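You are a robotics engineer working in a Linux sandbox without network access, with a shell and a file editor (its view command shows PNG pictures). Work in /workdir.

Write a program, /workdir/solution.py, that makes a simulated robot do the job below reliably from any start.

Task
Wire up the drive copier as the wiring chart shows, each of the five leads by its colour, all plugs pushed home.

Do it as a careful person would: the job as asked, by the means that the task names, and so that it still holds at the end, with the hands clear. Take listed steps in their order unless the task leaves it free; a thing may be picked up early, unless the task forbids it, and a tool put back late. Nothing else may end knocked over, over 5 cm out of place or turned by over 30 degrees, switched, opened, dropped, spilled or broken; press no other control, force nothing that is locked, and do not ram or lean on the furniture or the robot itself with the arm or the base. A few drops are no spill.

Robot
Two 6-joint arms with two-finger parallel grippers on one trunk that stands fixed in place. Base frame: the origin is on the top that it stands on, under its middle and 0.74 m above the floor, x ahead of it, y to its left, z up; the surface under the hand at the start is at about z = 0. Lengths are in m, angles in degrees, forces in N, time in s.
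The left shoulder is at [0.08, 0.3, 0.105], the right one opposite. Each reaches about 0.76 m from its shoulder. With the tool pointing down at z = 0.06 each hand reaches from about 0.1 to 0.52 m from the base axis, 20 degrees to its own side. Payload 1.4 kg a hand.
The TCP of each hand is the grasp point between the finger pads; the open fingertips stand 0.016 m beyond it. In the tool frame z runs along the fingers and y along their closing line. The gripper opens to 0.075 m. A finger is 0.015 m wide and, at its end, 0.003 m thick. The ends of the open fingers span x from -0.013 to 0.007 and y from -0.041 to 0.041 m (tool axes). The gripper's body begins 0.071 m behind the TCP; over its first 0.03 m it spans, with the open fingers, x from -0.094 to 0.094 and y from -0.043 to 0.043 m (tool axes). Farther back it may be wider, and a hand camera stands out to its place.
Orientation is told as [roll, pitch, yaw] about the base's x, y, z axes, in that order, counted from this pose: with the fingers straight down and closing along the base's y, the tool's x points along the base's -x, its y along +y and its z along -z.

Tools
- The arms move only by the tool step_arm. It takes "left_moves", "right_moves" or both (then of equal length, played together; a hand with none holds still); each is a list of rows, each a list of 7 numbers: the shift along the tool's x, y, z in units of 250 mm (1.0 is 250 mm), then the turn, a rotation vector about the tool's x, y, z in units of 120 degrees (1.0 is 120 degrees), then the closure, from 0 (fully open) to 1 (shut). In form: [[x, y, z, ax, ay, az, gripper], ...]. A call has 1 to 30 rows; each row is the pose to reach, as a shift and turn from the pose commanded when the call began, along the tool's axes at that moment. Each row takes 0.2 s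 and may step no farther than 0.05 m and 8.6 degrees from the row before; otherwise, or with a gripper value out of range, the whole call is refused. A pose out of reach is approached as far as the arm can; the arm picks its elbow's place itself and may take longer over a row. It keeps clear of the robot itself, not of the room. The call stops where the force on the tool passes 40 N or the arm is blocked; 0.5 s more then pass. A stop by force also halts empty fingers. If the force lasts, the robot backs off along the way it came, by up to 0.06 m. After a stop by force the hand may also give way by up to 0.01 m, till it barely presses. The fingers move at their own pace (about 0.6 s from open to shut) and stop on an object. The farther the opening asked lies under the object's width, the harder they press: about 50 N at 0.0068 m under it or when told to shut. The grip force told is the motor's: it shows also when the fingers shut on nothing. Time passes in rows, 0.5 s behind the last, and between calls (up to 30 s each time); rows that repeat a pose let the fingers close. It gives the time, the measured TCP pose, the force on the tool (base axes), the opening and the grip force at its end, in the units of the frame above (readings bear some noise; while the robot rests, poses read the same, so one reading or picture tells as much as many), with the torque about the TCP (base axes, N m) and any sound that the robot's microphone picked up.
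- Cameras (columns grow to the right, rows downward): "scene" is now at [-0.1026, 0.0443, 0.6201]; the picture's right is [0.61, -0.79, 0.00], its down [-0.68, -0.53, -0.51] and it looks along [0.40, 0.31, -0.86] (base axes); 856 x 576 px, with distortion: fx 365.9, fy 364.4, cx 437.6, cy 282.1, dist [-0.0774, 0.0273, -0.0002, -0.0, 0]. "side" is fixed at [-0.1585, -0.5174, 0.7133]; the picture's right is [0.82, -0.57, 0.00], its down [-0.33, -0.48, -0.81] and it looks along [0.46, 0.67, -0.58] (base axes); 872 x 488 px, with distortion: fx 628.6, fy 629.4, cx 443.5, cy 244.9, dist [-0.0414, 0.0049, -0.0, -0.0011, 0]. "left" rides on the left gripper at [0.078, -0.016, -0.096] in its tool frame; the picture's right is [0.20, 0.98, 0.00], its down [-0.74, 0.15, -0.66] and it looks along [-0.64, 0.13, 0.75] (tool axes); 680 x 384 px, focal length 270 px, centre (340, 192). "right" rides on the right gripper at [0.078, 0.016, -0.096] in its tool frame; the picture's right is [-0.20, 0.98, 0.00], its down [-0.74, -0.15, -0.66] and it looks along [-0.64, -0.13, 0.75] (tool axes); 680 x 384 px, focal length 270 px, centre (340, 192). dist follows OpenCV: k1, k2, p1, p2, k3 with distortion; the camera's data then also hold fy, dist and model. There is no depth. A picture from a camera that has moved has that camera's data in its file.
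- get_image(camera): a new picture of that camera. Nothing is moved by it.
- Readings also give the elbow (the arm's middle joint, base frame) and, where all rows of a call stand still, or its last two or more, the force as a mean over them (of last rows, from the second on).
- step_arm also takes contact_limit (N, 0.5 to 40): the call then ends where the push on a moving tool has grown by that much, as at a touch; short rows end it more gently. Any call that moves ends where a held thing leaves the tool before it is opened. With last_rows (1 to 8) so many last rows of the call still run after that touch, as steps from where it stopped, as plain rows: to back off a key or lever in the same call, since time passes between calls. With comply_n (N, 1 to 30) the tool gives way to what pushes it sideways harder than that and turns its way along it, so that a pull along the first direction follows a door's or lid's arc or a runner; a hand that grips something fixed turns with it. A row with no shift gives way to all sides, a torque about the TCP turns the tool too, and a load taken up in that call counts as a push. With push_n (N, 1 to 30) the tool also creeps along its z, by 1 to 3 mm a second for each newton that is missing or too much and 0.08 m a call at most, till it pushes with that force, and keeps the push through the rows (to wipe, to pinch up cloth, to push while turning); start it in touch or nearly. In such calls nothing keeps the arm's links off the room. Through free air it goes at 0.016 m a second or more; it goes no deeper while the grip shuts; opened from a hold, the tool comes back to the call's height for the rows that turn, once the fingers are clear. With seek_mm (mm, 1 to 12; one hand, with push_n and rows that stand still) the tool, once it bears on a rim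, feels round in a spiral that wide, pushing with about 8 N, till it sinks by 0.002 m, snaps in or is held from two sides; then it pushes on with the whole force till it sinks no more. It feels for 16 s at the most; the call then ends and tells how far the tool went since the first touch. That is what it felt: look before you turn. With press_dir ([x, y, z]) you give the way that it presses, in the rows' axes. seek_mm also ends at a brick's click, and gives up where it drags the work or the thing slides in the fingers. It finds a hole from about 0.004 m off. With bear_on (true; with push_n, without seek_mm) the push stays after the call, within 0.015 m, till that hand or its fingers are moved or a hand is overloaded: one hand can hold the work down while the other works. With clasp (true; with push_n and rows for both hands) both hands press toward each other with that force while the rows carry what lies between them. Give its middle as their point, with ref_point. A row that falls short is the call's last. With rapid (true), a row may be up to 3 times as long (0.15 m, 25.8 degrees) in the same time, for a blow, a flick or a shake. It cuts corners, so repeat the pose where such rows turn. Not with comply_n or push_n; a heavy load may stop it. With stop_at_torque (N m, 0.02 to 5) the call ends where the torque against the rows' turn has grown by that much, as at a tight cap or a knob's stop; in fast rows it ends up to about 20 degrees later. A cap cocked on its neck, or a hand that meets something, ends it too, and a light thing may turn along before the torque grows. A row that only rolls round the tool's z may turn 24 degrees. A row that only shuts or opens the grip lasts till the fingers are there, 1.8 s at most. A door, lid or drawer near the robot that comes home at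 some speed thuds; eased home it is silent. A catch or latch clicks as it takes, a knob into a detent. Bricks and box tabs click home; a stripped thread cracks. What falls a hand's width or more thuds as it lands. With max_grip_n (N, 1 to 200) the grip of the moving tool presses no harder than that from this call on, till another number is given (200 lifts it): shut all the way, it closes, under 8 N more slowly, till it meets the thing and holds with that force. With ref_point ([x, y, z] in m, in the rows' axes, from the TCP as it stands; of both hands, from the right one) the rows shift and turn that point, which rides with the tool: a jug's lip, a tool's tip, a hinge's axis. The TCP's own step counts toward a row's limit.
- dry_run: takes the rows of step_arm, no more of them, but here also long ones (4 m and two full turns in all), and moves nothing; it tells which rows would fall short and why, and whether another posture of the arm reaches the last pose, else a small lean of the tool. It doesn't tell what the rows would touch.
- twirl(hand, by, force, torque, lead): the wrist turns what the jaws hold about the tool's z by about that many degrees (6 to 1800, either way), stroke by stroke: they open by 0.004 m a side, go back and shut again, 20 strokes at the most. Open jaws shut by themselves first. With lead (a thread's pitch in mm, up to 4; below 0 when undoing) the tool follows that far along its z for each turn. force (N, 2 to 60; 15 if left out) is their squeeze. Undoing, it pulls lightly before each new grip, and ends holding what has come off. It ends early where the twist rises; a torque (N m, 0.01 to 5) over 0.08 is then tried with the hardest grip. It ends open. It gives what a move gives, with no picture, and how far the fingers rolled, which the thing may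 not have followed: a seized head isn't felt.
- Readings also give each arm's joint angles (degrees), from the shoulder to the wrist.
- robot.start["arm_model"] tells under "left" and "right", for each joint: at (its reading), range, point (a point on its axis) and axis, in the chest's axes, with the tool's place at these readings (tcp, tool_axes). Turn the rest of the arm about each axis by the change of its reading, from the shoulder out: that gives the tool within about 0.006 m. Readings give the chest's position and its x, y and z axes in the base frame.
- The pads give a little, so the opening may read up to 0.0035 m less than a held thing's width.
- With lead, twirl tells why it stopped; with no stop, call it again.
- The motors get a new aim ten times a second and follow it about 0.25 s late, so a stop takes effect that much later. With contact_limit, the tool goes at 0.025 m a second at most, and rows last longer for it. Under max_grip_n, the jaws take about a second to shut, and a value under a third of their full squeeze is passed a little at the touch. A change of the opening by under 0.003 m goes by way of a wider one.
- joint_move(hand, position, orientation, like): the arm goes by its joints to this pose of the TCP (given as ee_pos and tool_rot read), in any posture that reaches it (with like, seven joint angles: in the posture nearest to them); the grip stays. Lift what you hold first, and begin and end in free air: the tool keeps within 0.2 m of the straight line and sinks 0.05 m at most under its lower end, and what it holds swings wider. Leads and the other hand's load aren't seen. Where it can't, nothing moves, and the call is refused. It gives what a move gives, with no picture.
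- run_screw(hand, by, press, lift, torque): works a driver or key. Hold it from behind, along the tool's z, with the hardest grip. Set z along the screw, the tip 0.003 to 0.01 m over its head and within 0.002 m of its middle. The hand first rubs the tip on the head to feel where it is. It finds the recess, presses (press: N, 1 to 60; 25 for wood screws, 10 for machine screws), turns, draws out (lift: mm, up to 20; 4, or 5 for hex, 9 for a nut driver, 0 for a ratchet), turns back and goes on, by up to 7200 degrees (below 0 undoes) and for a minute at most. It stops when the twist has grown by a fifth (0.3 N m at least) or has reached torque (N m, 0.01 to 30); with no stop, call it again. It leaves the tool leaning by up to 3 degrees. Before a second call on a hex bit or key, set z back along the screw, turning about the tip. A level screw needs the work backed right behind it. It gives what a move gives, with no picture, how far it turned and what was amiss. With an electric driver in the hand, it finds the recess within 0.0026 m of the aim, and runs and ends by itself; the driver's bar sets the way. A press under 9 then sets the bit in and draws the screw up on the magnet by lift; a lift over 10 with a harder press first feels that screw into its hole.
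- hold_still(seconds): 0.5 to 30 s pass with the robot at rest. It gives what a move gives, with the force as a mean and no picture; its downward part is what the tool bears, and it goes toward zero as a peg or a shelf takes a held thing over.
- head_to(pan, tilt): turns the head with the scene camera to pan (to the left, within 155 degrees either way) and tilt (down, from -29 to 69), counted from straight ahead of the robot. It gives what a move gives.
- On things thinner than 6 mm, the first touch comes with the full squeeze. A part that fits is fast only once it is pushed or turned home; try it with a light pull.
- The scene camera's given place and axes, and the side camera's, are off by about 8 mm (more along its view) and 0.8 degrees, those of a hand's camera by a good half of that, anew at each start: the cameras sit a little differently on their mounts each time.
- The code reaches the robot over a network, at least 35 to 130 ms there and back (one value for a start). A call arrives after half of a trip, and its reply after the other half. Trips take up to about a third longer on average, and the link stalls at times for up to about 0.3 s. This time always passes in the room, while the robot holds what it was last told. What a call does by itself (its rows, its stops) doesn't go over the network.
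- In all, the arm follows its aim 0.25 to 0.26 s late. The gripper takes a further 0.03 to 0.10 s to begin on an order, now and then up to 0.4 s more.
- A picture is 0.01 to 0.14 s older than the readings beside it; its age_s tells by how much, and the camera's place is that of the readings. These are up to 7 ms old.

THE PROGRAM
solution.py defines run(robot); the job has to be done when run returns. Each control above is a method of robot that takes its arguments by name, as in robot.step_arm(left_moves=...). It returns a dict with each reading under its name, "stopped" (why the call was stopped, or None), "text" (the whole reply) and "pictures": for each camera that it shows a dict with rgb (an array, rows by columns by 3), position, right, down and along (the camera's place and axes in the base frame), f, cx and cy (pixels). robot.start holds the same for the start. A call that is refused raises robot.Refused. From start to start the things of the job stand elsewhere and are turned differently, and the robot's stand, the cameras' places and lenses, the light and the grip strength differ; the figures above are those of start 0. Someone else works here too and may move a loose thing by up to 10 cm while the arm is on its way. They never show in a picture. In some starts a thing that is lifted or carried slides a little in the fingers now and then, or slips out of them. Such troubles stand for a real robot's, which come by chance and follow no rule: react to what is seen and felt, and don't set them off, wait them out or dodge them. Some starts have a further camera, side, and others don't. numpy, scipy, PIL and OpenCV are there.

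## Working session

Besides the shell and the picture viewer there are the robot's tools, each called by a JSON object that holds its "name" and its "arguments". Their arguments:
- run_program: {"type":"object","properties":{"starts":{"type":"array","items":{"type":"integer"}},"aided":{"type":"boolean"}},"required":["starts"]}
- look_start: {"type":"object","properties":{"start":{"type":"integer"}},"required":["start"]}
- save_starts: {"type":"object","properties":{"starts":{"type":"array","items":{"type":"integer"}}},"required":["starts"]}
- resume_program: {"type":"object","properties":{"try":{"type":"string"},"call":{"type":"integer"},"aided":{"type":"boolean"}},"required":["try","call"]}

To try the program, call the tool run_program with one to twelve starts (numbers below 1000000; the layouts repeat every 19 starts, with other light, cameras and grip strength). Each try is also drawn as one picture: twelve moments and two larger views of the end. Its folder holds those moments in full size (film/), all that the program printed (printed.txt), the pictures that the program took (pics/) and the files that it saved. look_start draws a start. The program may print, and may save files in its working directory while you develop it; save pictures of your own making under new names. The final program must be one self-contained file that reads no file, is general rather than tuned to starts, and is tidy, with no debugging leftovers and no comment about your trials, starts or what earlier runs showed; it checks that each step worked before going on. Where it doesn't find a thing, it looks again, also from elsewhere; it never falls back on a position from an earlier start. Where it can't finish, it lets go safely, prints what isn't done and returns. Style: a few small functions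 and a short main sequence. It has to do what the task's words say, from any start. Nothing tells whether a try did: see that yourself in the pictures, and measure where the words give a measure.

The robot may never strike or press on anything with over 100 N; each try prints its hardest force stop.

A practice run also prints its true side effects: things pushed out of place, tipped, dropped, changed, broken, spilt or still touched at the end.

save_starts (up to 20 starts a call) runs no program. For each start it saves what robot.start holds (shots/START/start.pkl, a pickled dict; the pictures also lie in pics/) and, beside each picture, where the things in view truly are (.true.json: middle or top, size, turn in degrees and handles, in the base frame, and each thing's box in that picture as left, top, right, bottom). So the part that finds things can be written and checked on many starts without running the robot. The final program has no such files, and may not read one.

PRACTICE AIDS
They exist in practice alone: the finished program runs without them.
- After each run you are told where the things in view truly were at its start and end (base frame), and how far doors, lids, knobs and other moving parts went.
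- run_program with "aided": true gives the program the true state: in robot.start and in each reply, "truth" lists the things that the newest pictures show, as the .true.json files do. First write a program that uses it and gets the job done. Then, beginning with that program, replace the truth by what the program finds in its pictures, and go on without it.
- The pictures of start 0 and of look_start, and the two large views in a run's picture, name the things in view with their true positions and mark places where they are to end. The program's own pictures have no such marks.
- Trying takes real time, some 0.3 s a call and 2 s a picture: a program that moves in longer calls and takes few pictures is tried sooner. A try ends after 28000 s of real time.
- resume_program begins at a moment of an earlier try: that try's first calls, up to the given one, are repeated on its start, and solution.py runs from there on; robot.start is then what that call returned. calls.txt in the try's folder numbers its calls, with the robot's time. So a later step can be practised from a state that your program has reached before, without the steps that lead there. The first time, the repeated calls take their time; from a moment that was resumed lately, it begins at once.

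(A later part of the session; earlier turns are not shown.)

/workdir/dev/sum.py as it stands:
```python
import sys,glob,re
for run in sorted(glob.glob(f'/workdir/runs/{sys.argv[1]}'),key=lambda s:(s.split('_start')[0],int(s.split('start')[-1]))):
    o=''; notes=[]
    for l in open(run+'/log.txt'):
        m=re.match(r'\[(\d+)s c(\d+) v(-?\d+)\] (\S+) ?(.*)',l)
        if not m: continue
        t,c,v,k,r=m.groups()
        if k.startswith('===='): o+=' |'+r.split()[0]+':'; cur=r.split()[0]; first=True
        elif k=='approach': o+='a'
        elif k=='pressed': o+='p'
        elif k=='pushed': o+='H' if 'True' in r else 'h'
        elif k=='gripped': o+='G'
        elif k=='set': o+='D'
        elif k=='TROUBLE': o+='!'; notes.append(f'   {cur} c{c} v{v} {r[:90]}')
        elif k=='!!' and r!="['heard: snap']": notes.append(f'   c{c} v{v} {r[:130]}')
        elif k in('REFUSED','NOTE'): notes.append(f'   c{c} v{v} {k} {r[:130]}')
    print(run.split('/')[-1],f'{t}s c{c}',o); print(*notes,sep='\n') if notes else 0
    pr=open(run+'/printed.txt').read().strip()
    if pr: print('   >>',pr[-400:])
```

```bash
cd /workdir; python3 dev/sum.py '019*'
```

```text
019_start19 395s c275  |7:GapH |9:GapH |3:GapH |4:GapH |6:GaapapapapH |8:GapH |1:GapH |2:GapH |5:GapH |0:GapaapH
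019_start27 444s c370  |7:GapH |9:GapH |3:GaapH |4:GaaapH |6:GapapH |8:GapH |5:GDGaaapH |0:GaapH |1:GaapH |2:GDGapH
   c192 v46 ["left hand out of reach, approached as far as the arm can: row 4 (row 4: the arm would meet the robot's body; short by 0.005 m an
019_start30 952s c632  |7:GaapH |9:GaaaapH |3:GapH |4:Gaaaaa!D |4:GaaaapH |6:Gaapapapapa!D |6:Gaaaaa!D |6:G!D |8:G! |8:G! |8:G! |1:G! |1:G! |1:G! |2:! |5:! |5:! |5:! |0:Gaaaaa!D |0:G! |0:GaaaaapaaaaapaapaphpHG |9:GaaaaapapapapaaaaaphpaaphpH |6:GaapaaphpH |8:Gaaaaa!D! |8:
   4 c113 v33 something holds the hand back
   c139 v38 ['heard: pop']
   c184 v50 ['stopped in row 4 (left hand): the arm was blocked; the commanded pose is now the measured one']
   6 c184 v50 stopped in row 4 (left hand): the arm was blocked; the commanded pose is now the measured 
   c188 v50 ["left hand out of reach, approached as far as the arm can: row 6 (row 6: the arm would meet the robot's body; short by 0.01 m and
   c190 v51 ["left hand out of reach, approached as far as the arm can: row 2 (row 2: the arm would meet the robot's body; short by 0.006 m an
   6 c215 v55 something holds the hand back
   c217 v55 ["left hand out of reach, approached as far as the arm can: row 8 (row 8: the arm would meet the robot's body; short by 0.009 m an
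   c219 v56 ["left hand out of reach, approached as far as the arm can: row 2 (row 2: the arm would meet the robot's body; short by 0.004 m an
   6 c241 v60 the plug has slid in the fingers
   8 c264 v65 the fingers did not close on the plug alone
   8 c280 v69 the fingers did not close on the plug alone
   8 c296 v73 the fingers did not close on the plug alone
   1 c312 v77 the fingers did not close on the plug alone
   c313 v77 ["left hand out of reach, approached as far as the arm can: row 1 (row 1: the arm can't take that pose from this posture; short by
   1 c328 v81 the fingers did not close on the plug alone
   1 c344 v85 the fingers did not close on the plug alone
   2 c355 v89 the plug is no longer there
   5 c364 v92 the plug is no longer there
   5 c375 v95 the plug is no longer there
   c380 v96 ['stopped in row 3 (left hand): the force on the tool passed its limit at 40 N (the readings are from after the stop); the command
   5 c380 v96 stopped in row 3 (left hand): the force on the tool passed its limit at 40 N (the readings
   c391 v99 ["left hand out of reach, approached as far as the arm can: row 7 (row 7: the arm would meet the robot's body; short by 0.005 m an
   c394 v99 ["left hand out of reach, approached as far as the arm can: row 2 (row 2: the arm would meet the robot's body; short by 0.004 m an
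   0 c403 v100 something holds the hand back
   0 c424 v105 the fingers did not close on the plug alone
   c491 v125 NOTE push again 7
   c595 v152 ['heard: snap', 'stopped in row 14 (left hand): the arm was blocked; the commanded pose is now the measured one']
   8 c619 v155 something holds the hand back
   c621 v155 ["left hand out of reach, approached as far as the arm can: row 7 (row 7: the arm would meet the robot's body; short by 0.008 m an
   c623 v156 ["left hand out of reach, approached as far as the arm can: row 1 (row 1: the arm would meet the robot's body; short by 0.01 m and
   c626 v156 ["left hand out of reach, approached as far as the arm can: row 3 (row 3: the arm would meet the robot's body; short by 0.004 m an
   c628 v156 ["left hand out of reach, approached as far as the arm can: row 1 (row 1: the arm would meet the robot's body; short by 0.008 m an
   c629 v156 ["left hand out of reach, approached as far as the arm can: row 1 (row 1: the arm would meet the robot's body; short by 0.009 m an
   8 c629 v156 stopped in row 2 (left hand): the force on the tool passed its limit at 40 N (the readings
   c631 v156 ["left hand out of reach, approached as far as the arm can: row 1 (row 1: the arm would meet the robot's body; short by 0.007 m an
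   c632 v156 ["left hand out of reach, approached as far as the arm can: row 1 (row 1: the arm would meet the robot's body; short by 0.006 m an
   c632 v156 REFUSED joint_move it found no way there; nothing moved
   >> ; nothing moved
Not done: the yellow plug is not home in socket 10 from the left.
Not done: the green plug is not home in socket 7 from the left.
Not done: the green plug is not home in socket 9 from the left.
Not done: the black plug is not home in socket 2 from the left.
Not done: the black plug is not home in socket 3 from the left.
Not done: the blue plug is not home in socket 6 from the left.
019_start32 601s c422  |7:GaapH |9:GapH |1:GaapH |2:GaaaapaapaapaaaapaaapH |3:GapH |4:GapH |6:GapapH |8:GapH |5:GapH |0:GapH |7:G! |7:G! |7:GaaapH |9:GaaaapapaapHG
   c112 v34 ['heard: pop, pop']
   7 c307 v84 the fingers did not close on the plug alone
   7 c327 v90 the fingers did not close on the plug alone
   c401 v110 NOTE push again 4
019_start33 1272s c1133  |7:Gaa!D |7:G!D |7:G!D |9:G! |9:G! |9:G! |3:G! |3:G! |3:G! |4:G! |4:G! |4:G! |6:G! |6:G! |6:G! |8:! |8:! |8:! |5:! |5:Gaaaaa!D |5:! |0:! |1:! |1:G! |1:! |2:! |7:! |7:! |7:GaaapaapaaaapaaaphphapH |9:GaapH |3:GaaapH |4:! |4:! |4:! |6:! |6:! |6:! |8:! |8:! |8:! |5:GD! |5:G! |5:! |0:! |0:G! |0:G! |1:! |2:! |2:G! |2:!
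   c50 v20 ['stopped in row 4 (left hand): the arm was blocked; the commanded pose is now the measured one']
   7 c50 v20 stopped in row 4 (left hand): the arm was blocked; the commanded pose is now the measured 
   c54 v20 ["left hand out of reach, approached as far as the arm can: row 5 (row 5: the arm would meet the robot's body; short by 0.005 m an
   7 c76 v25 the plug has slid in the fingers
   7 c100 v30 the plug has slid in the fingers
   9 c123 v36 the fingers did not close on the plug alone
   9 c141 v41 the fingers did not close on the plug alone
   9 c159 v46 the fingers did not close on the plug alone
   3 c175 v50 the fingers did not close on the plug alone
   3 c191 v54 the fingers did not close on the plug alone
   3 c207 v58 the fingers did not close on the plug alone
   4 c223 v62 the fingers did not close on the plug alone
   4 c239 v66 the fingers did not close on the plug alone
   4 c255 v70 the fingers did not close on the plug alone
   6 c273 v75 the fingers did not close on the plug alone
   6 c291 v80 the fingers did not close on the plug alone
   c292 v80 ["left hand out of reach, approached as far as the arm can: row 1 (row 1: the arm can't take that pose from this posture; short by
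   6 c309 v85 the fingers did not close on the plug alone
   c310 v85 ["left hand out of reach, approached as far as the arm can: row 1 (row 1: the arm can't take that pose from this posture; short by
   8 c318 v88 the plug is no longer there
   8 c327 v91 the plug is no longer there
   8 c356 v104 the plug is no longer there
   c359 v105 ['stopped in row 3 (left hand): the force on the tool passed its limit at 40 N (the readings are from after the stop); the command
   5 c359 v105 stopped in row 3 (left hand): the force on the tool passed its limit at 40 N (the readings
   c376 v109 ["left hand out of reach, approached as far as the arm can: row 5 (row 5: the arm would meet the robot's body; short by 0.004 m an
   c377 v109 ["left hand out of reach, approached as far as the arm can: row 2 (row 2: the arm would meet the robot's body; short by 0.003 m an
   c382 v109 ["left hand out of reach, approached as far as the arm can: row 5 (row 5: the arm would meet the robot's body; short by 0.007 m an
   5 c389 v110 something holds the hand back
   c393 v111 ["left hand out of reach, approached as far as the arm can: row 2 (row 2: the arm would meet the robot's body; short by 0.017 m an
   c394 v111 ["left hand out of reach, approached as far as the arm can: row 1 (row 1: the arm would meet the robot's body; short by 0.008 m an
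   c399 v112 ['left hand out of reach, approached as far as the arm can: row 11 (row 11: joint 4 at its end (1 is at the shoulder); short by 0.
   c401 v113 ['left hand out of reach, approached as far as the arm can: row 2 (row 2: joint 4 at its end (1 is at the shoulder); short by 0.01
   c403 v114 ['left hand out of reach, approached as far as the arm can: row 1 (row 1: joint 4 at its end (1 is at the shoulder); short by 0.01
   c405 v115 ['left hand out of reach, approached as far as the arm can: row 1 (row 1: joint 4 at its end (1 is at the shoulder); short by 0.01
   c407 v116 ['left hand out of reach, approached as far as the arm can: row 2 (row 2: joint 4 at its end (1 is at the shoulder); short by 0.02
   c409 v117 ['left hand out of reach, approached as far as the arm can: row 1 (row 1: joint 4 at its end (1 is at the shoulder); short by 0.01
   c411 v118 ['left hand out of reach, approached as far as the arm can: row 1 (row 1: joint 4 at its end (1 is at the shoulder); short by 0.01
   c414 v119 ['left hand out of reach, approached as far as the arm can: row 2 (row 2: joint 4 at its end (1 is at the shoulder); short by 0.01
   c417 v120 ['left hand out of reach, approached as far as the arm can: row 1 (row 1: joint 4 at its end (1 is at the shoulder); short by 0.00
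   c419 v121 ['left hand out of reach, approached as far as the arm can: row 1 (row 1: joint 4 at its end (1 is at the shoulder); short by 0.01
   c421 v122 ['left hand out of reach, approached as far as the arm can: row 1 (row 1: joint 4 at its end (1 is at the shoulder); short by 0.01
   5 c422 v123 no loose blue plug is in sight
   c423 v123 ['left hand out of reach, approached as far as the arm can: row 2 (row 2: joint 4 at its end (1 is at the shoulder); short by 0.01
   c425 v124 ['left hand out of reach, approached as far as the arm can: row 1 (row 1: joint 4 at its end (1 is at the shoulder); short by 0.02
   c427 v125 ['left hand out of reach, approached as far as the arm can: row 1 (row 1: joint 4 at its end (1 is at the shoulder); short by 0.01
   c429 v126 ['left hand out of reach, approached as far as the arm can: row 1 (row 1: joint 4 at its end (1 is at the shoulder); short by 0.01
   c431 v127 ['left hand out of reach, approached as far as the arm can: row 1 (row 1: joint 4 at its end (1 is at the shoulder); short by 0.02
   c433 v128 ['left hand out of reach, approached as far as the arm can: row 1 (row 1: joint 4 at its end (1 is at the shoulder); short by 0.00
   c435 v129 ['left hand out of reach, approached as far as the arm can: row 1 (row 1: joint 4 at its end (1 is at the shoulder); short by 0.01
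   c438 v130 ['left hand out of reach, approached as far as the arm can: row 2 (row 2: joint 4 at its end (1 is at the shoulder); short by 0.01
   c440 v131 ['left hand out of reach, approached as far as the arm can: row 1 (row 1: joint 4 at its end (1 is at the shoulder); short by 0.01
   c442 v132 ['left hand out of reach, approached as far as the arm can: row 1 (row 1: joint 4 at its end (1 is at the shoulder); short by 0.01
   c445 v133 ['left hand out of reach, approached as far as the arm can: row 2 (row 2: joint 4 at its end (1 is at the shoulder); short by 0.02
   c448 v134 ['left hand out of reach, approached as far as the arm can: row 2 (row 2: joint 4 at its end (1 is at the shoulder); short by 0.01
   0 c450 v135 no loose blue plug is in sight
   c451 v135 ['left hand out of reach, approached as far as the arm can: row 3 (row 3: joint 4 at its end (1 is at the shoulder); short by 0.00
   c453 v136 ['left hand out of reach, approached as far as the arm can: row 1 (row 1: joint 4 at its end (1 is at the shoulder); short by 0.02
   c455 v137 ['left hand out of reach, approached as far as the arm can: row 1 (row 1: joint 4 at its end (1 is at the shoulder); short by 0.02
   c458 v138 ['left hand out of reach, approached as far as the arm can: row 1 (row 1: joint 4 at its end (1 is at the shoulder); short by 0.00
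   c460 v139 ['left hand out of reach, approached as far as the arm can: row 1 (row 1: joint 4 at its end (1 is at the shoulder); short by 0.02
   c462 v140 ['left hand out of reach, approached as far as the arm can: row 4 (row 4: joint 4, 6 at its end (1 is at the shoulder); short by 0
   c464 v141 ['left hand out of reach, approached as far as the arm can: row 1 (row 1: joint 4, 6 at its end (1 is at the shoulder); short by 0
   c466 v142 ['left hand out of reach, approached as far as the arm can: row 2 (row 2: joint 4, 6 at its end (1 is at the shoulder); short by 0
   c468 v143 ['left hand out of reach, approached as far as the arm can: row 1 (row 1: joint 4, 6 at its end (1 is at the shoulder); short by 0
   c470 v144 ['left hand out of reach, approached as far as the arm can: row 1 (row 1: joint 4, 6 at its end (1 is at the shoulder); short by 0
   c472 v145 ['left hand out of reach, approached as far as the arm can: row 1 (row 1: joint 4, 6 at its end (1 is at the shoulder); short by 0
   c474 v146 ['left hand out of reach, approached as far as the arm can: row 1 (row 1: joint 4, 6 at its end (1 is at the shoulder); short by 0
   c489 v147 ['left hand out of reach, approached as far as the arm can: row 1 (row 1: joint 4, 6 at its end (1 is at the shoulder); short by 0
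   1 c490 v148 the plug is no longer there
   c491 v148 ['left hand out of reach, approached as far as the arm can: row 1 (row 1: joint 4, 6 at its end (1 is at the shoulder); short by 0
   c493 v149 ['left hand out of reach, approached as far as the arm can: row 1 (row 1: joint 4, 6 at its end (1 is at the shoulder); short by 0
   c495 v150 ['left hand out of reach, approached as far as the arm can: row 1 (row 1: joint 4, 6 at its end (1 is at the shoulder); short by 0
   c498 v151 ['left hand out of reach, approached as far as the arm can: row 4 (row 4: joint 4 at its end (1 is at the shoulder); short by 0.00
   c500 v152 ['left hand out of reach, approached as far as the arm can: row 1 (row 1: joint 4 at its end (1 is at the shoulder); short by 0.01
   c502 v153 ['left hand out of reach, approached as far as the arm can: row 5 (row 5: joint 4, 6 at its end (1 is at the shoulder); short by 0
   c504 v154 ['left hand out of reach, approached as far as the arm can: row 1 (row 1: joint 4, 6 at its end (1 is at the shoulder); short by 0
   c506 v155 ['left hand out of reach, approached as far as the arm can: row 1 (row 1: joint 4, 6 at its end (1 is at the shoulder); short by 0
   c508 v156 ['left hand out of reach, approached as far as the arm can: row 1 (row 1: joint 4, 6 at its end (1 is at the shoulder); short by 0
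   c510 v157 ['left hand out of reach, approached as far as the arm can: row 1 (row 1: joint 4, 6 at its end (1 is at the shoulder); short by 0
   c512 v158 ['left hand out of reach, approached as far as the arm can: row 1 (row 1: joint 4, 6 at its end (1 is at the shoulder); short by 0
   c514 v159 ['left hand out of reach, approached as far as the arm can: row 1 (row 1: joint 4, 6 at its end (1 is at the shoulder); short by 0
   c529 v160 ['left hand out of reach, approached as far as the arm can: row 1 (row 1: joint 4, 6 at its end (1 is at the shoulder); short by 0
< truncated lines 139-278 >
...ss of base, trunk or arm so far: 39 N']
   4 c800 v241 the plug is no longer there
   c801 v241 ['hardest press of base, trunk or arm so far: 39 N']
   c803 v242 ['hardest press of base, trunk or arm so far: 39 N']
   c805 v243 ['hardest press of base, trunk or arm so far: 39 N']
   c808 v244 ['hardest press of base, trunk or arm so far: 39 N']
   6 c809 v245 the plug is no longer there
   c810 v245 ['hardest press of base, trunk or arm so far: 39 N']
   c812 v246 ['hardest press of base, trunk or arm so far: 39 N']
   c814 v247 ['hardest press of base, trunk or arm so far: 39 N']
   c817 v248 ['hardest press of base, trunk or arm so far: 39 N']
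   6 c818 v249 the plug is no longer there
   c819 v249 ['hardest press of base, trunk or arm so far: 39 N']
   c821 v250 ['hardest press of base, trunk or arm so far: 39 N']
   c823 v251 ['hardest press of base, trunk or arm so far: 39 N']
   c826 v252 ['hardest press of base, trunk or arm so far: 39 N']
   6 c827 v253 the plug is no longer there
   c828 v253 ['hardest press of base, trunk or arm so far: 39 N']
   c830 v254 ['hardest press of base, trunk or arm so far: 39 N']
   c832 v255 ['hardest press of base, trunk or arm so far: 39 N']
   c834 v256 ['hardest press of base, trunk or arm so far: 39 N']
   c836 v257 ['hardest press of base, trunk or arm so far: 39 N']
   c838 v258 ['hardest press of base, trunk or arm so far: 39 N']
   c840 v259 ['hardest press of base, trunk or arm so far: 39 N']
   c842 v260 ['hardest press of base, trunk or arm so far: 39 N']
   c844 v261 ['hardest press of base, trunk or arm so far: 39 N']
   c846 v262 ['hardest press of base, trunk or arm so far: 39 N']
   c848 v263 ['hardest press of base, trunk or arm so far: 39 N']
   c850 v264 ['hardest press of base, trunk or arm so far: 39 N']
   c853 v265 ['hardest press of base, trunk or arm so far: 39 N']
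   8 c854 v266 the plug is no longer there
   c855 v266 ['hardest press of base, trunk or arm so far: 39 N']
   c857 v267 ['hardest press of base, trunk or arm so far: 39 N']
   c859 v268 ['hardest press of base, trunk or arm so far: 39 N']
   c861 v269 ['hardest press of base, trunk or arm so far: 39 N']
   c863 v270 ['hardest press of base, trunk or arm so far: 39 N']
   c865 v271 ['hardest press of base, trunk or arm so far: 39 N']
   c867 v272 ['hardest press of base, trunk or arm so far: 39 N']
   c869 v273 ['hardest press of base, trunk or arm so far: 39 N']
   c871 v274 ['hardest press of base, trunk or arm so far: 39 N']
   c873 v275 ['hardest press of base, trunk or arm so far: 39 N']
   c875 v276 ['hardest press of base, trunk or arm so far: 39 N']
   c877 v277 ['hardest press of base, trunk or arm so far: 39 N']
   c880 v278 ['hardest press of base, trunk or arm so far: 39 N']
   8 c881 v279 the plug is no longer there
   c882 v279 ['hardest press of base, trunk or arm so far: 39 N']
   c884 v280 ['hardest press of base, trunk or arm so far: 39 N']
   c886 v281 ['hardest press of base, trunk or arm so far: 39 N']
   c888 v282 ['hardest press of base, trunk or arm so far: 39 N']
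   c890 v283 ['hardest press of base, trunk or arm so far: 39 N']
   c892 v284 ['hardest press of base, trunk or arm so far: 39 N']
   c894 v285 ['hardest press of base, trunk or arm so far: 39 N']
   c896 v286 ['hardest press of base, trunk or arm so far: 39 N']
   c898 v287 ['hardest press of base, trunk or arm so far: 39 N']
   c900 v288 ['hardest press of base, trunk or arm so far: 39 N']
   c902 v289 ['hardest press of base, trunk or arm so far: 39 N']
   c904 v290 ['hardest press of base, trunk or arm so far: 39 N']
   c907 v291 ['hardest press of base, trunk or arm so far: 39 N']
   8 c908 v292 the plug is no longer there
   c909 v292 ['hardest press of base, trunk or arm so far: 39 N']
   c911 v293 ['hardest press of base, trunk or arm so far: 39 N']
   c922 v294 ['hardest press of base, trunk or arm so far: 39 N']
   c933 v295 ['hardest press of base, trunk or arm so far: 39 N']
   c934 v295 ['hardest press of base, trunk or arm so far: 39 N']
   c935 v295 ['hardest press of base, trunk or arm so far: 39 N']
   c936 v295 ['hardest press of base, trunk or arm so far: 39 N']
   c937 v295 ['hardest press of base, trunk or arm so far: 39 N']
   c939 v295 ['hardest press of base, trunk or arm so far: 39 N']
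   c941 v296 ['hardest press of base, trunk or arm so far: 39 N']
   c942 v296 ["left hand out of reach, approached as far as the arm can: row 2 (row 2: the arm would meet the robot's body; short by 0.007 m an
   c943 v296 ['hardest press of base, trunk or arm so far: 39 N']
   c944 v296 ['hardest press of base, trunk or arm so far: 39 N']
   c949 v296 ['hardest press of base, trunk or arm so far: 39 N']
   c952 v297 ['hardest press of base, trunk or arm so far: 39 N']
   5 c953 v298 the plug is no longer there
   c954 v298 ['hardest press of base, trunk or arm so far: 39 N']
   c956 v299 ['hardest press of base, trunk or arm so far: 39 N']
   c959 v300 ['left hand out of reach, approached as far as the arm can: row 2 (row 2: joint 4 at its end (1 is at the shoulder); short by 0.00
   c962 v301 ['hardest press of base, trunk or arm so far: 39 N']
   c963 v301 ['hardest press of base, trunk or arm so far: 39 N']
   c964 v301 ['hardest press of base, trunk or arm so far: 39 N']
   c965 v301 ['hardest press of base, trunk or arm so far: 39 N']
   c966 v301 ['hardest press of base, trunk or arm so far: 39 N']
   5 c967 v302 the fingers did not close on the plug alone
   c968 v302 ['left hand out of reach, approached as far as the arm can: row 2 (row 2: joint 4 at its end (1 is at the shoulder); short by 0.01
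   c970 v303 ['left hand out of reach, approached as far as the arm can: row 1 (row 1: joint 4 at its end (1 is at the shoulder); short by 0.02
   c974 v304 ['hardest press of base, trunk or arm so far: 39 N']
   5 c975 v305 the plug is no longer there
   c976 v305 ['hardest press of base, trunk or arm so far: 39 N']
   c978 v306 ['hardest press of base, trunk or arm so far: 39 N']
   c981 v307 ['hardest press of base, trunk or arm so far: 39 N']
   0 c982 v308 the plug is no longer there
   c983 v308 ['hardest press of base, trunk or arm so far: 39 N']
   c985 v309 ['hardest press of base, trunk or arm so far: 39 N']
   c988 v310 ['left hand out of reach, approached as far as the arm can: row 1 (row 1: joint 4 at its end (1 is at the shoulder); short by 0.01
   c991 v311 ['hardest press of base, trunk or arm so far: 39 N']
   c992 v311 ['hardest press of base, trunk or arm so far: 39 N']
   c993 v311 ['hardest press of base, trunk or arm so far: 39 N']
   c994 v311 ['hardest press of base, trunk or arm so far: 39 N']
   c995 v311 ['hardest press of base, trunk or arm so far: 39 N']
   0 c996 v312 the fingers did not close on the plug alone
   c997 v312 ['left hand out of reach, approached as far as the arm can: row 1 (row 1: joint 4 at its end (1 is at the shoulder); short by 0.00
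   c999 v313 ['left hand out of reach, approached as far as the arm can: row 1 (row 1: joint 4 at its end (1 is at the shoulder); short by 0.02
   c1002 v314 ['hardest press of base, trunk or arm so far: 39 N']
   c1005 v315 ['hardest press of base, trunk or arm so far: 39 N']
   c1006 v315 ['hardest press of base, trunk or arm so far: 39 N']
   c1007 v315 ['hardest press of base, trunk or arm so far: 39 N']
   c1008 v315 ['hardest press of base, trunk or arm so far: 39 N']
   c1009 v315 ['hardest press of base, trunk or arm so far: 39 N']
   0 c1010 v316 the fingers did not close on the plug alone
   c1011 v316 ['hardest press of base, trunk or arm so far: 39 N']
   c1013 v317 ['left hand out of reach, approached as far as the arm can: row 15 (row 15: joint 4 at its end (1 is at the shoulder); short by 0.
   c1015 v318 ['left hand out of reach, approached as far as the arm can: row 1 (row 1: joint 4 at its end (1 is at the shoulder); short by 0.01
   c1017 v319 ['left hand out of reach, approached as far as the arm can: row 2 (row 2: joint 4 at its end (1 is at the shoulder); short by 0.00
   c1019 v320 ['left hand out of reach, approached as far as the arm can: row 1 (row 1: joint 4 at its end (1 is at the shoulder); short by 0.02
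   c1021 v321 ['left hand out of reach, approached as far as the arm can: row 1 (row 1: joint 4 at its end (1 is at the shoulder); short by 0.01
   c1023 v322 ['left hand out of reach, approached as far as the arm can: row 1 (row 1: joint 4 at its end (1 is at the shoulder); short by 0.00
   c1025 v323 ['left hand out of reach, approached as far as the arm can: row 1 (row 1: joint 4 at its end (1 is at the shoulder); short by 0.02
   c1026 v323 ['hardest press of base, trunk or arm so far: 39 N']
   c1028 v324 ['left hand out of reach, approached as far as the arm can: row 2 (row 2: joint 4 at its end (1 is at the shoulder); short by 0.00
   c1030 v325 ['left hand out of reach, approached as far as the arm can: row 5 (row 5: joint 4 at its end (1 is at the shoulder); short by 0.01
   c1031 v325 ['left hand out of reach, approached as far as the arm can: row 1 (row 1: joint 4 at its end (1 is at the shoulder); short by 0.00
   c1033 v326 ['left hand out of reach, approached as far as the arm can: row 1 (row 1: joint 4 at its end (1 is at the shoulder); short by 0.01
   c1034 v326 ['left hand out of reach, approached as far as the arm can: row 2 (row 2: joint 4 at its end (1 is at the shoulder); short by 0.00
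   c1036 v327 ['left hand out of reach, approached as far as the arm can: row 1 (row 1: joint 4 at its end (1 is at the shoulder); short by 0.00
   c1037 v327 ['hardest press of base, trunk or arm so far: 39 N']
   1 c1038 v328 no loose black plug is in sight
   c1039 v328 ['left hand out of reach, approached as far as the arm can: row 7 (row 7: joint 4 at its end (1 is at the shoulder); short by 0.02
   c1041 v329 ['left hand out of reach, approached as far as the arm can: row 1 (row 1: joint 4 at its end (1 is at the shoulder); short by 0.02
   c1043 v330 ['left hand out of reach, approached as far as the arm can: row 2 (row 2: joint 4 at its end (1 is at the shoulder); short by 0.00
   c1044 v330 ['left hand out of reach, approached as far as the arm can: row 5 (row 5: joint 4 at its end (1 is at the shoulder); short by 0.01
   c1047 v331 ['left hand out of reach, approached as far as the arm can: row 2 (row 2: joint 4 at its end (1 is at the shoulder); short by 0.02
   c1050 v332 ['left hand out of reach, approached as far as the arm can: row 1 (row 1: joint 4 at its end (1 is at the shoulder); short by 0.01
   2 c1083 v333 the plug is out of reach
   c1084 v333 ['left hand out of reach, approached as far as the arm can: row 1 (row 1: joint 4 at its end (1 is at the shoulder); short by 0.01
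   c1086 v334 ['left hand out of reach, approached as far as the arm can: row 1 (row 1: joint 4 at its end (1 is at the shoulder); short by 0.02
   c1093 v335 ['left hand out of reach, approached as far as the arm can: row 2 (row 2: joint 4 at its end (1 is at the shoulder); short by 0.00
   c1096 v336 ['hardest press of base, trunk or arm so far: 39 N']
   c1097 v336 ['hardest press of base, trunk or arm so far: 39 N']
   c1098 v336 ['hardest press of base, trunk or arm so far: 39 N']
   c1099 v336 ['hardest press of base, trunk or arm so far: 39 N']
   c1100 v336 ['hardest press of base, trunk or arm so far: 39 N']
   2 c1101 v337 the fingers did not close on the plug alone
   c1102 v337 ['left hand out of reach, approached as far as the arm can: row 7 (row 7: joint 4 at its end (1 is at the shoulder); short by 0.01
   c1104 v338 ['left hand out of reach, approached as far as the arm can: row 1 (row 1: joint 4 at its end (1 is at the shoulder); short by 0.02
   c1109 v339 ['left hand out of reach, approached as far as the arm can: row 4 (row 4: joint 4 at its end (1 is at the shoulder); short by 0.00
   2 c1110 v340 the plug is no longer there
   c1111 v340 ['left hand out of reach, approached as far as the arm can: row 1 (row 1: joint 4 at its end (1 is at the shoulder); short by 0.01
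   c1113 v341 ['left hand out of reach, approached as far as the arm can: row 1 (row 1: joint 4 at its end (1 is at the shoulder); short by 0.02
   c1115 v342 ['left hand out of reach, approached as far as the arm can: row 1 (row 1: joint 4 at its end (1 is at the shoulder); short by 0.02
   c1117 v343 ['left hand out of reach, approached as far as the arm can: row 1 (row 1: joint 4 at its end (1 is at the shoulder); short by 0.02
   c1119 v344 ['left hand out of reach, approached as far as the arm can: row 1 (row 1: joint 4 at its end (1 is at the shoulder); short by 0.02
   c1121 v345 ['left hand out of reach, approached as far as the arm can: row 1 (row 1: joint 4 at its end (1 is at the shoulder); short by 0.02
   c1123 v346 ['left hand out of reach, approached as far as the arm can: row 1 (row 1: joint 4 at its end (1 is at the shoulder); short by 0.02
   c1125 v347 ['left hand out of reach, approached as far as the arm can: row 1 (row 1: joint 4 at its end (1 is at the shoulder); short by 0.02
   c1127 v348 ['left hand out of reach, approached as far as the arm can: row 1 (row 1: joint 4 at its end (1 is at the shoulder); short by 0.02
   c1129 v349 ['left hand out of reach, approached as far as the arm can: row 1 (row 1: joint 4 at its end (1 is at the shoulder); short by 0.02
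   c1131 v350 ['left hand out of reach, approached as far as the arm can: row 1 (row 1: joint 4 at its end (1 is at the shoulder); short by 0.02
   c1133 v351 ['left hand out of reach, approached as far as the arm can: row 1 (row 1: joint 4 at its end (1 is at the shoulder); short by 0.02
   >> t 5 from the left.
Not done: the green plug is not home in socket 7 from the left.
Not done: the green plug is not home in socket 9 from the left.
Not done: the blue plug is not home in socket 6 from the left.
Not done: the blue plug is not home in socket 1 from the left.
Not done: the black plug is not home in socket 2 from the left.
Not done: the black plug is not home in socket 3 from the left.
019_start36 454s c303  |7:GapH |9:GapH |3:GapH |4:GapH |6:GapH |8:GapH |2:GapH |1:! |1:! |1:! |5:GapH |0:GapH |1:! |1:! |1:!
   1 c177 v50 the plug is out of reach
   1 c183 v53 the plug is out of reach
   1 c189 v56 the plug is out of reach
   c258 v78 ['stopped in row 8 (left hand): the force on the tool passed its limit at 40 N (the readings are from after the stop); the command
   1 c258 v78 stopped in row 8 (left hand): the force on the tool passed its limit at 40 N (the readings
   c271 v82 ['stopped in row 9 (left hand): the force on the tool passed its limit at 40 N (the readings are from after the stop); the command
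   1 c271 v82 stopped in row 9 (left hand): the force on the tool passed its limit at 40 N (the readings
   1 c281 v85 the plug is out of reach
   >> Not done: the black plug is not home in socket 2 from the left.
```

```bash
cd /workdir && wc -l src/*.py && cat src/a_base.py src/b_arm.py
```

```text
  133 src/a_base.py
  164 src/b_arm.py
  222 src/c_calib.py
  113 src/d_plugs.py
   53 src/e_motion.py
  129 src/f_pick.py
  116 src/g_insert.py
   86 src/z_main.py
 1016 total
"""Wire up the drive copier with the left arm, guided by its hand camera."""
from contextlib import suppress
from dataclasses import dataclass
from itertools import product

import cv2
import numpy as np
from numpy.linalg import inv, norm
from scipy import ndimage
from scipy.optimize import least_squares
from scipy.spatial.transform import Rotation

MM = 0.001

# The sockets from left to right: the lead that the chart gives each, and its distance from the first.
CHART = ["blue", "black", "black", "red", "red", "blue", "green", "yellow", "green", "yellow"]
SOCKET_SPACING = np.array([0, 38, 94, 130, 184, 222, 260, 298, 367, 448]) * MM
SOCKET_HEIGHT = 25 * MM

# Length, width and height of a plug's body and of its metal nose.
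DATA = np.array([[27.5, 17, 10], [9, 12, 4.5]]) * MM
POWER = np.array([[27.5, 12, 12], [9, 5.5, 5.5]]) * MM
NETWORK = np.array([[26.5, 15, 13], [12, 11.7, 8]]) * MM
SHAPE = {"blue": DATA, "green": DATA, "black": POWER, "red": POWER, "yellow": NETWORK}


class Trouble(Exception):
    """A step did not work."""


# ---------------------------------------------------------------- geometry

def frame(rotation, position=(0, 0, 0)):
    matrix = np.eye(4)
    matrix[:3, :3], matrix[:3, 3] = rotation, position
    return matrix


def pose(position=(0, 0, 0), yaw=0, pitch=0, roll=0):
    return frame(Rotation.from_euler("xyz", [roll, pitch, yaw], degrees=True).as_matrix(), position)


def motion(vector):
    """The transform for a shift (mm) and a rotation vector (degrees)."""
    return frame(cv2.Rodrigues(np.radians(vector[3:6]))[0], np.asarray(vector[:3]) * MM)


def difference(first, second):
    """The motion vector that leads from the first pose to the second."""
    step = inv(first) @ second
    return np.r_[step[:3, 3] / MM, Rotation.from_matrix(step[:3, :3]).as_rotvec(degrees=True)]


def apply(transform, points):
    return np.asarray(points) @ transform[:3, :3].T + transform[:3, 3]


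def heading(transform):
    return np.degrees(np.arctan2(transform[1, 0], transform[0, 0]))


def angles(transform):
    """Yaw, pitch and roll."""
    return Rotation.from_matrix(transform[:3, :3]).as_euler("xyz", degrees=True)[::-1]


def raised(transform, height):
    return pose([0, 0, height]) @ transform


def tame(residuals):
    """Let large residuals count for little in a least-squares fit."""
    return np.sign(residuals) * np.sqrt(np.log1p(residuals ** 2))


# The hand's frame lies at the fingertips' lowest edge, with x along a held plug and z up. The tool
# leans back in it, so that the fingers' sloping fronts stay clear of the boxes.
LEAN = 35
TOOL_DOWN = frame(np.diag([-1, 1, -1]))
TOOL_TO_HAND = pose([6.8 * MM, 0, 15.8 * MM]) @ inv(pose(pitch=-LEAN) @ TOOL_DOWN)
FULL_OPENING = 0.0752
FINGER_EDGES = np.array([[[6.8, 2.7, 15.7], [6.8, 7.5, -11]], [[6.8, 7.5, -11], [7.2, 18.5, -38]],
                         [[-45, 1.9, -30], [-5.9, -0.6, 14]], [[6.8, 1.5, 15.7], [6.8, 2.1, 15.7]]]) * MM


@dataclass
class View:
    """A picture of the hand camera, and where the arm was."""
    rgb: np.ndarray
    focal: float
    centre: np.ndarray
    joints: np.ndarray
    opening: float
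    hand: np.ndarray
    mount: np.ndarray

    @property
    def camera(self):
        return self.hand @ self.mount

    def project(self, points, camera=None):
        local = apply(inv(self.camera if camera is None else camera), points)
        return local[..., :2] / np.maximum(local[..., 2:], MM) * self.focal + self.centre

    def rays(self, pixels):
        """Unit directions, in the camera's axes."""
        rays = np.c_[(pixels - self.centre) / self.focal, np.ones(len(pixels))]
        return rays / norm(rays, axis=1, keepdims=True)

    def on_level(self, pixels, height):
        camera = self.camera
        rays = self.rays(pixels) @ camera[:3, :3].T
        return camera[:3, 3] + rays * (height - camera[2, 3]) / np.minimum(rays[:, 2:], -0.01)

    def unhidden(self, margin=5):
        """The mask of the pixels that the gripper does not cover."""
        mask = np.ones(self.rgb.shape[:2], np.uint8)
        camera = TOOL_TO_HAND @ self.mount
        root = np.array([[20, 0, -68], [20, 27, -68], [-85, 2, -68]]) * MM
        tip = np.r_[FINGER_EDGES[0], FINGER_EDGES[2], [[7.5 * MM, 0, 15.7 * MM]]]
        for side, part in product((-1, 1), (tip, np.r_[FINGER_EDGES[1], tip[2:], root])):
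            outline = self.project((part + [0, self.opening / 2, 0]) * [1, side, 1], camera)
            cv2.fillConvexPoly(mask, cv2.convexHull(np.int32(outline.round())), 0)
        mask[int(self.project([[0.02, 0, -0.066]], camera)[0, 1]):] = 0
        return cv2.erode(mask, np.ones((margin, margin), np.uint8))

    def sample(self, points):
        """The colours seen at a grid of points, and where they are in sight."""
        pixels = np.float32(self.project(points))
        return (cv2.remap(self.rgb, pixels, None, cv2.INTER_CUBIC, borderMode=cv2.BORDER_REPLICATE),
                cv2.remap(self.unhidden(), pixels, None, cv2.INTER_NEAREST) > 0)


# ---------------------------------------------------------------- the arm

FRICTION_LAG = np.array([0.3, 0.35, 0.55, 0.38, 0.38, 0.3])  # about how far each joint trails its command
BASE_PLAY = 0.14
STIFFNESS = np.array([80, 80, 80, 10, 10, 10])  # N m per radian


class Arm:
    """The left arm, with the corrections that turn its readings into true poses."""

    def __init__(self, robot):
        self.robot = robot
        model, chest = robot.start["arm_model"]["left"], np.array(robot.start["chest position"])
        self.rest, points, axes, self.limits = (np.delete(model[key], 2, 0) for key in ("at", "point", "axis", "range"))
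        self.points, self.axes = points + chest, axes / norm(axes, axis=1, keepdims=True)
        self.rest_tool = frame(Rotation.from_matrix(np.transpose(model["tool_axes"])).as_matrix(), model["tcp"] + chest)
        self.offsets, self.base, self.to_hand = np.zeros(6), np.eye(4), TOOL_TO_HAND
        self.play, self.joints, self.lag, self.sag = np.zeros(6), self.rest, FRICTION_LAG.copy(), np.zeros(6)
        self.held, self.snapped = None, False
        self.read(robot.start)
        self.command, self.in_step, self.opening = self.tool, False, FULL_OPENING
        picture = robot.start["pictures"]["left"]
        axes = Rotation.from_matrix(np.c_[picture["right"], picture["down"], picture["along"]]).as_matrix()
        self.mount = inv(self.tool @ TOOL_TO_HAND) @ frame(axes, picture["position"])

    def read(self, reply):
        self.reply = reply
        self.snapped |= "snap" in reply["text"]
        self.tool = pose(reply["left_ee_pos"], *reply["left_tool_rot"][::-1]) @ TOOL_DOWN
        rounded = np.delete(reply["left_joint angles"], 2)
        joints = self.invert(self.tool, rounded)
        joints = rounded if joints is None else (joints + rounded) / 2
        self.play[0] = np.clip(self.play[0] + self.joints[0] - joints[0], -BASE_PLAY, BASE_PLAY)
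        self.joints = joints

    def links(self, joints):
        """How each link has moved from its rest."""
        moved = [np.eye(4)]
        for axis, point, angle in zip(self.axes, self.points, np.radians(joints - self.rest)):
            turn = cv2.Rodrigues(axis * angle)[0]
            moved.append(moved[-1] @ frame(turn, point - turn @ point))
        return np.array(moved[1:])

    def hinges(self, links):
        """Each joint's axis, and a point on it."""
        axes, points = (np.einsum("nij,nj->ni", links[:, :3, :3], each) for each in (self.axes, self.points))
        return axes, points + links[:, :3, 3]

    def invert(self, tool, joints):
        """The joint angles at which the tool reads as this pose, or None."""
        for _ in range(40):
            links = self.links(joints)
            now = links[-1] @ self.rest_tool
            error = np.r_[tool[:3, 3] - now[:3, 3], cv2.Rodrigues(tool[:3, :3] @ now[:3, :3].T)[0].ravel()]
            if abs(error).max() < 2e-5:
                return joints
            axes, points = self.hinges(links)
            step = np.degrees(np.linalg.lstsq(np.c_[np.cross(axes, now[:3, 3] - points), axes].T, error, rcond=None)[0])
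            joints = joints + step / max(1, abs(step).max() / 15)
        return None

    def hand_at(self, joints):
        return self.base @ self.tool_at(joints + self.offsets) @ self.to_hand

    @property
    def hand(self):
        return self.hand_at(self.joints + self.play)

    def solve(self, hand):
        """The joint angles that bring the hand to this pose, or None."""
        tool = inv(self.base) @ hand @ inv(self.to_hand)
        x, y, _ = tool[:3, 3] - self.points[0]
        bearing = np.degrees(np.arctan2(y, x))
        twist = (heading(hand) - bearing + 180) % 360 - 180
        joints = self.invert(tool, np.array([-bearing, 10, 105, 55, 90, twist]))
        if joints is None:
            return None
        joints = joints - self.offsets
        return joints if np.all((joints > self.limits[:, 0] + 1.5) & (joints < self.limits[:, 1] - 1.5)) else None

    def tool_at(self, joints):
        return self.links(joints)[-1] @ self.rest_tool

    def rows(self, commands):
        closure = float(np.clip(1 - self.opening / FULL_OPENING, 0, 1))
        return [[*(difference(self.command, tool) / np.repeat([250, 120], 3)).tolist(), closure] for tool in commands]

    def reaches(self, *goals):
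        route = [self.solve(goal) for goal in goals]
        if any(joints is None for joints in route):
            return False
        return "fall short" not in self.robot.dry_run(left_moves=self.rows(map(self.tool_at, route)))["text"]

    def restart(self, goal):
        """Go to a pose in free air by an absolute command, so that the commanded pose is known exactly."""
        joints = self.solve(goal)
        tool = self.tool_at(joints)
        self.read(self.robot.joint_move(hand="left", position=tool[:3, 3].tolist(), like=np.insert(joints, 2, 0).tolist(),
                                        orientation=angles(tool @ TOOL_DOWN)[::-1].tolist()))
        self.command, self.in_step = tool, True

    def send(self, commands, **options):
        """Command the tool through these poses."""
        for first in range(0, len(commands), 30):
            batch = commands[first:first + 30]
            self.read(self.robot.step_arm(left_moves=self.rows(batch), **options))
            self.command = batch[-1]
            D.sent(self)  #D
            if self.reply["stopped"]:
                self.command, self.in_step = self.tool, False
                raise Trouble(self.reply["stopped"])

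    def follow(self, route, stride):
        """Command the joints through these angles, the tool going stride mm a row."""
        commands = [self.command]
        for joints in route:
            start = commands[-1]
            step = difference(start, self.tool_at(joints))
            count = int(max(norm(step[:3]) / stride, norm(step[3:]) / 8)) + 1
            commands += [start @ motion(step * row / count) for row in range(1, count + 1)]
        self.send(commands[1:])

    def move(self, *goals, stride=25):
        """Take the hand through these poses. The joints' lag and sag are made good, and learned from what is left."""
        route = [self.joints + self.play] + [self.solve(goal) for goal in goals]
        if any(joints is None for joints in route):
            raise Trouble("out of reach")
        ways = np.diff(route, axis=0)
        senses = np.clip(ways / 0.12, -1, 1)
        self.follow(route[1:] + self.sag + (self.lag + np.eye(6)[0] * BASE_PLAY) * senses, stride)
        left = np.clip(route[-1] - self.joints - self.play, -0.4, 0.4) * (abs(ways[-1]) > 0.6) * self.in_step
        self.lag += 0.05 * left * senses[-1]
        self.sag += 0.1 * left

    def press(self, goal, point, push, forces):
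        """Hold the hand at a pose, and spring the joints so that they push at a point with one force after another."""
        joints = self.solve(goal)
        if joints is None:
            raise Trouble("out of reach")
        axes, points = self.hinges(self.base @ self.links(joints + self.offsets))
        spring = np.degrees(np.cross(axes, point - points) @ push / STIFFNESS)
        self.follow([joints + self.sag + spring * force for force in forces], stride=25)

    def settle(self, goal, tolerance, tries=5):
        """Move the hand until it reads within the tolerance (mm, along its axes) of the goal."""
        for _ in range(tries):
            error = abs(difference(goal, self.hand))
            if np.all(error[:3] < tolerance) and error[3:].max() < 1.5:
                break
            self.move(goal, stride=3)

    def grip(self, opening):
        self.opening = opening
        self.send([self.command] * 4)
        return self.reply["left_opening"]

    def look(self):
        picture = self.robot.get_image(camera="left")["pictures"]["left"]
        view = View(np.ascontiguousarray(picture["rgb"]), picture["f"], np.array([picture["cx"], picture["cy"]]) - 0.5,
                    self.joints + self.play, self.reply["left_opening"], self.hand, self.mount)
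        D.view(view)  #D
        return view
```

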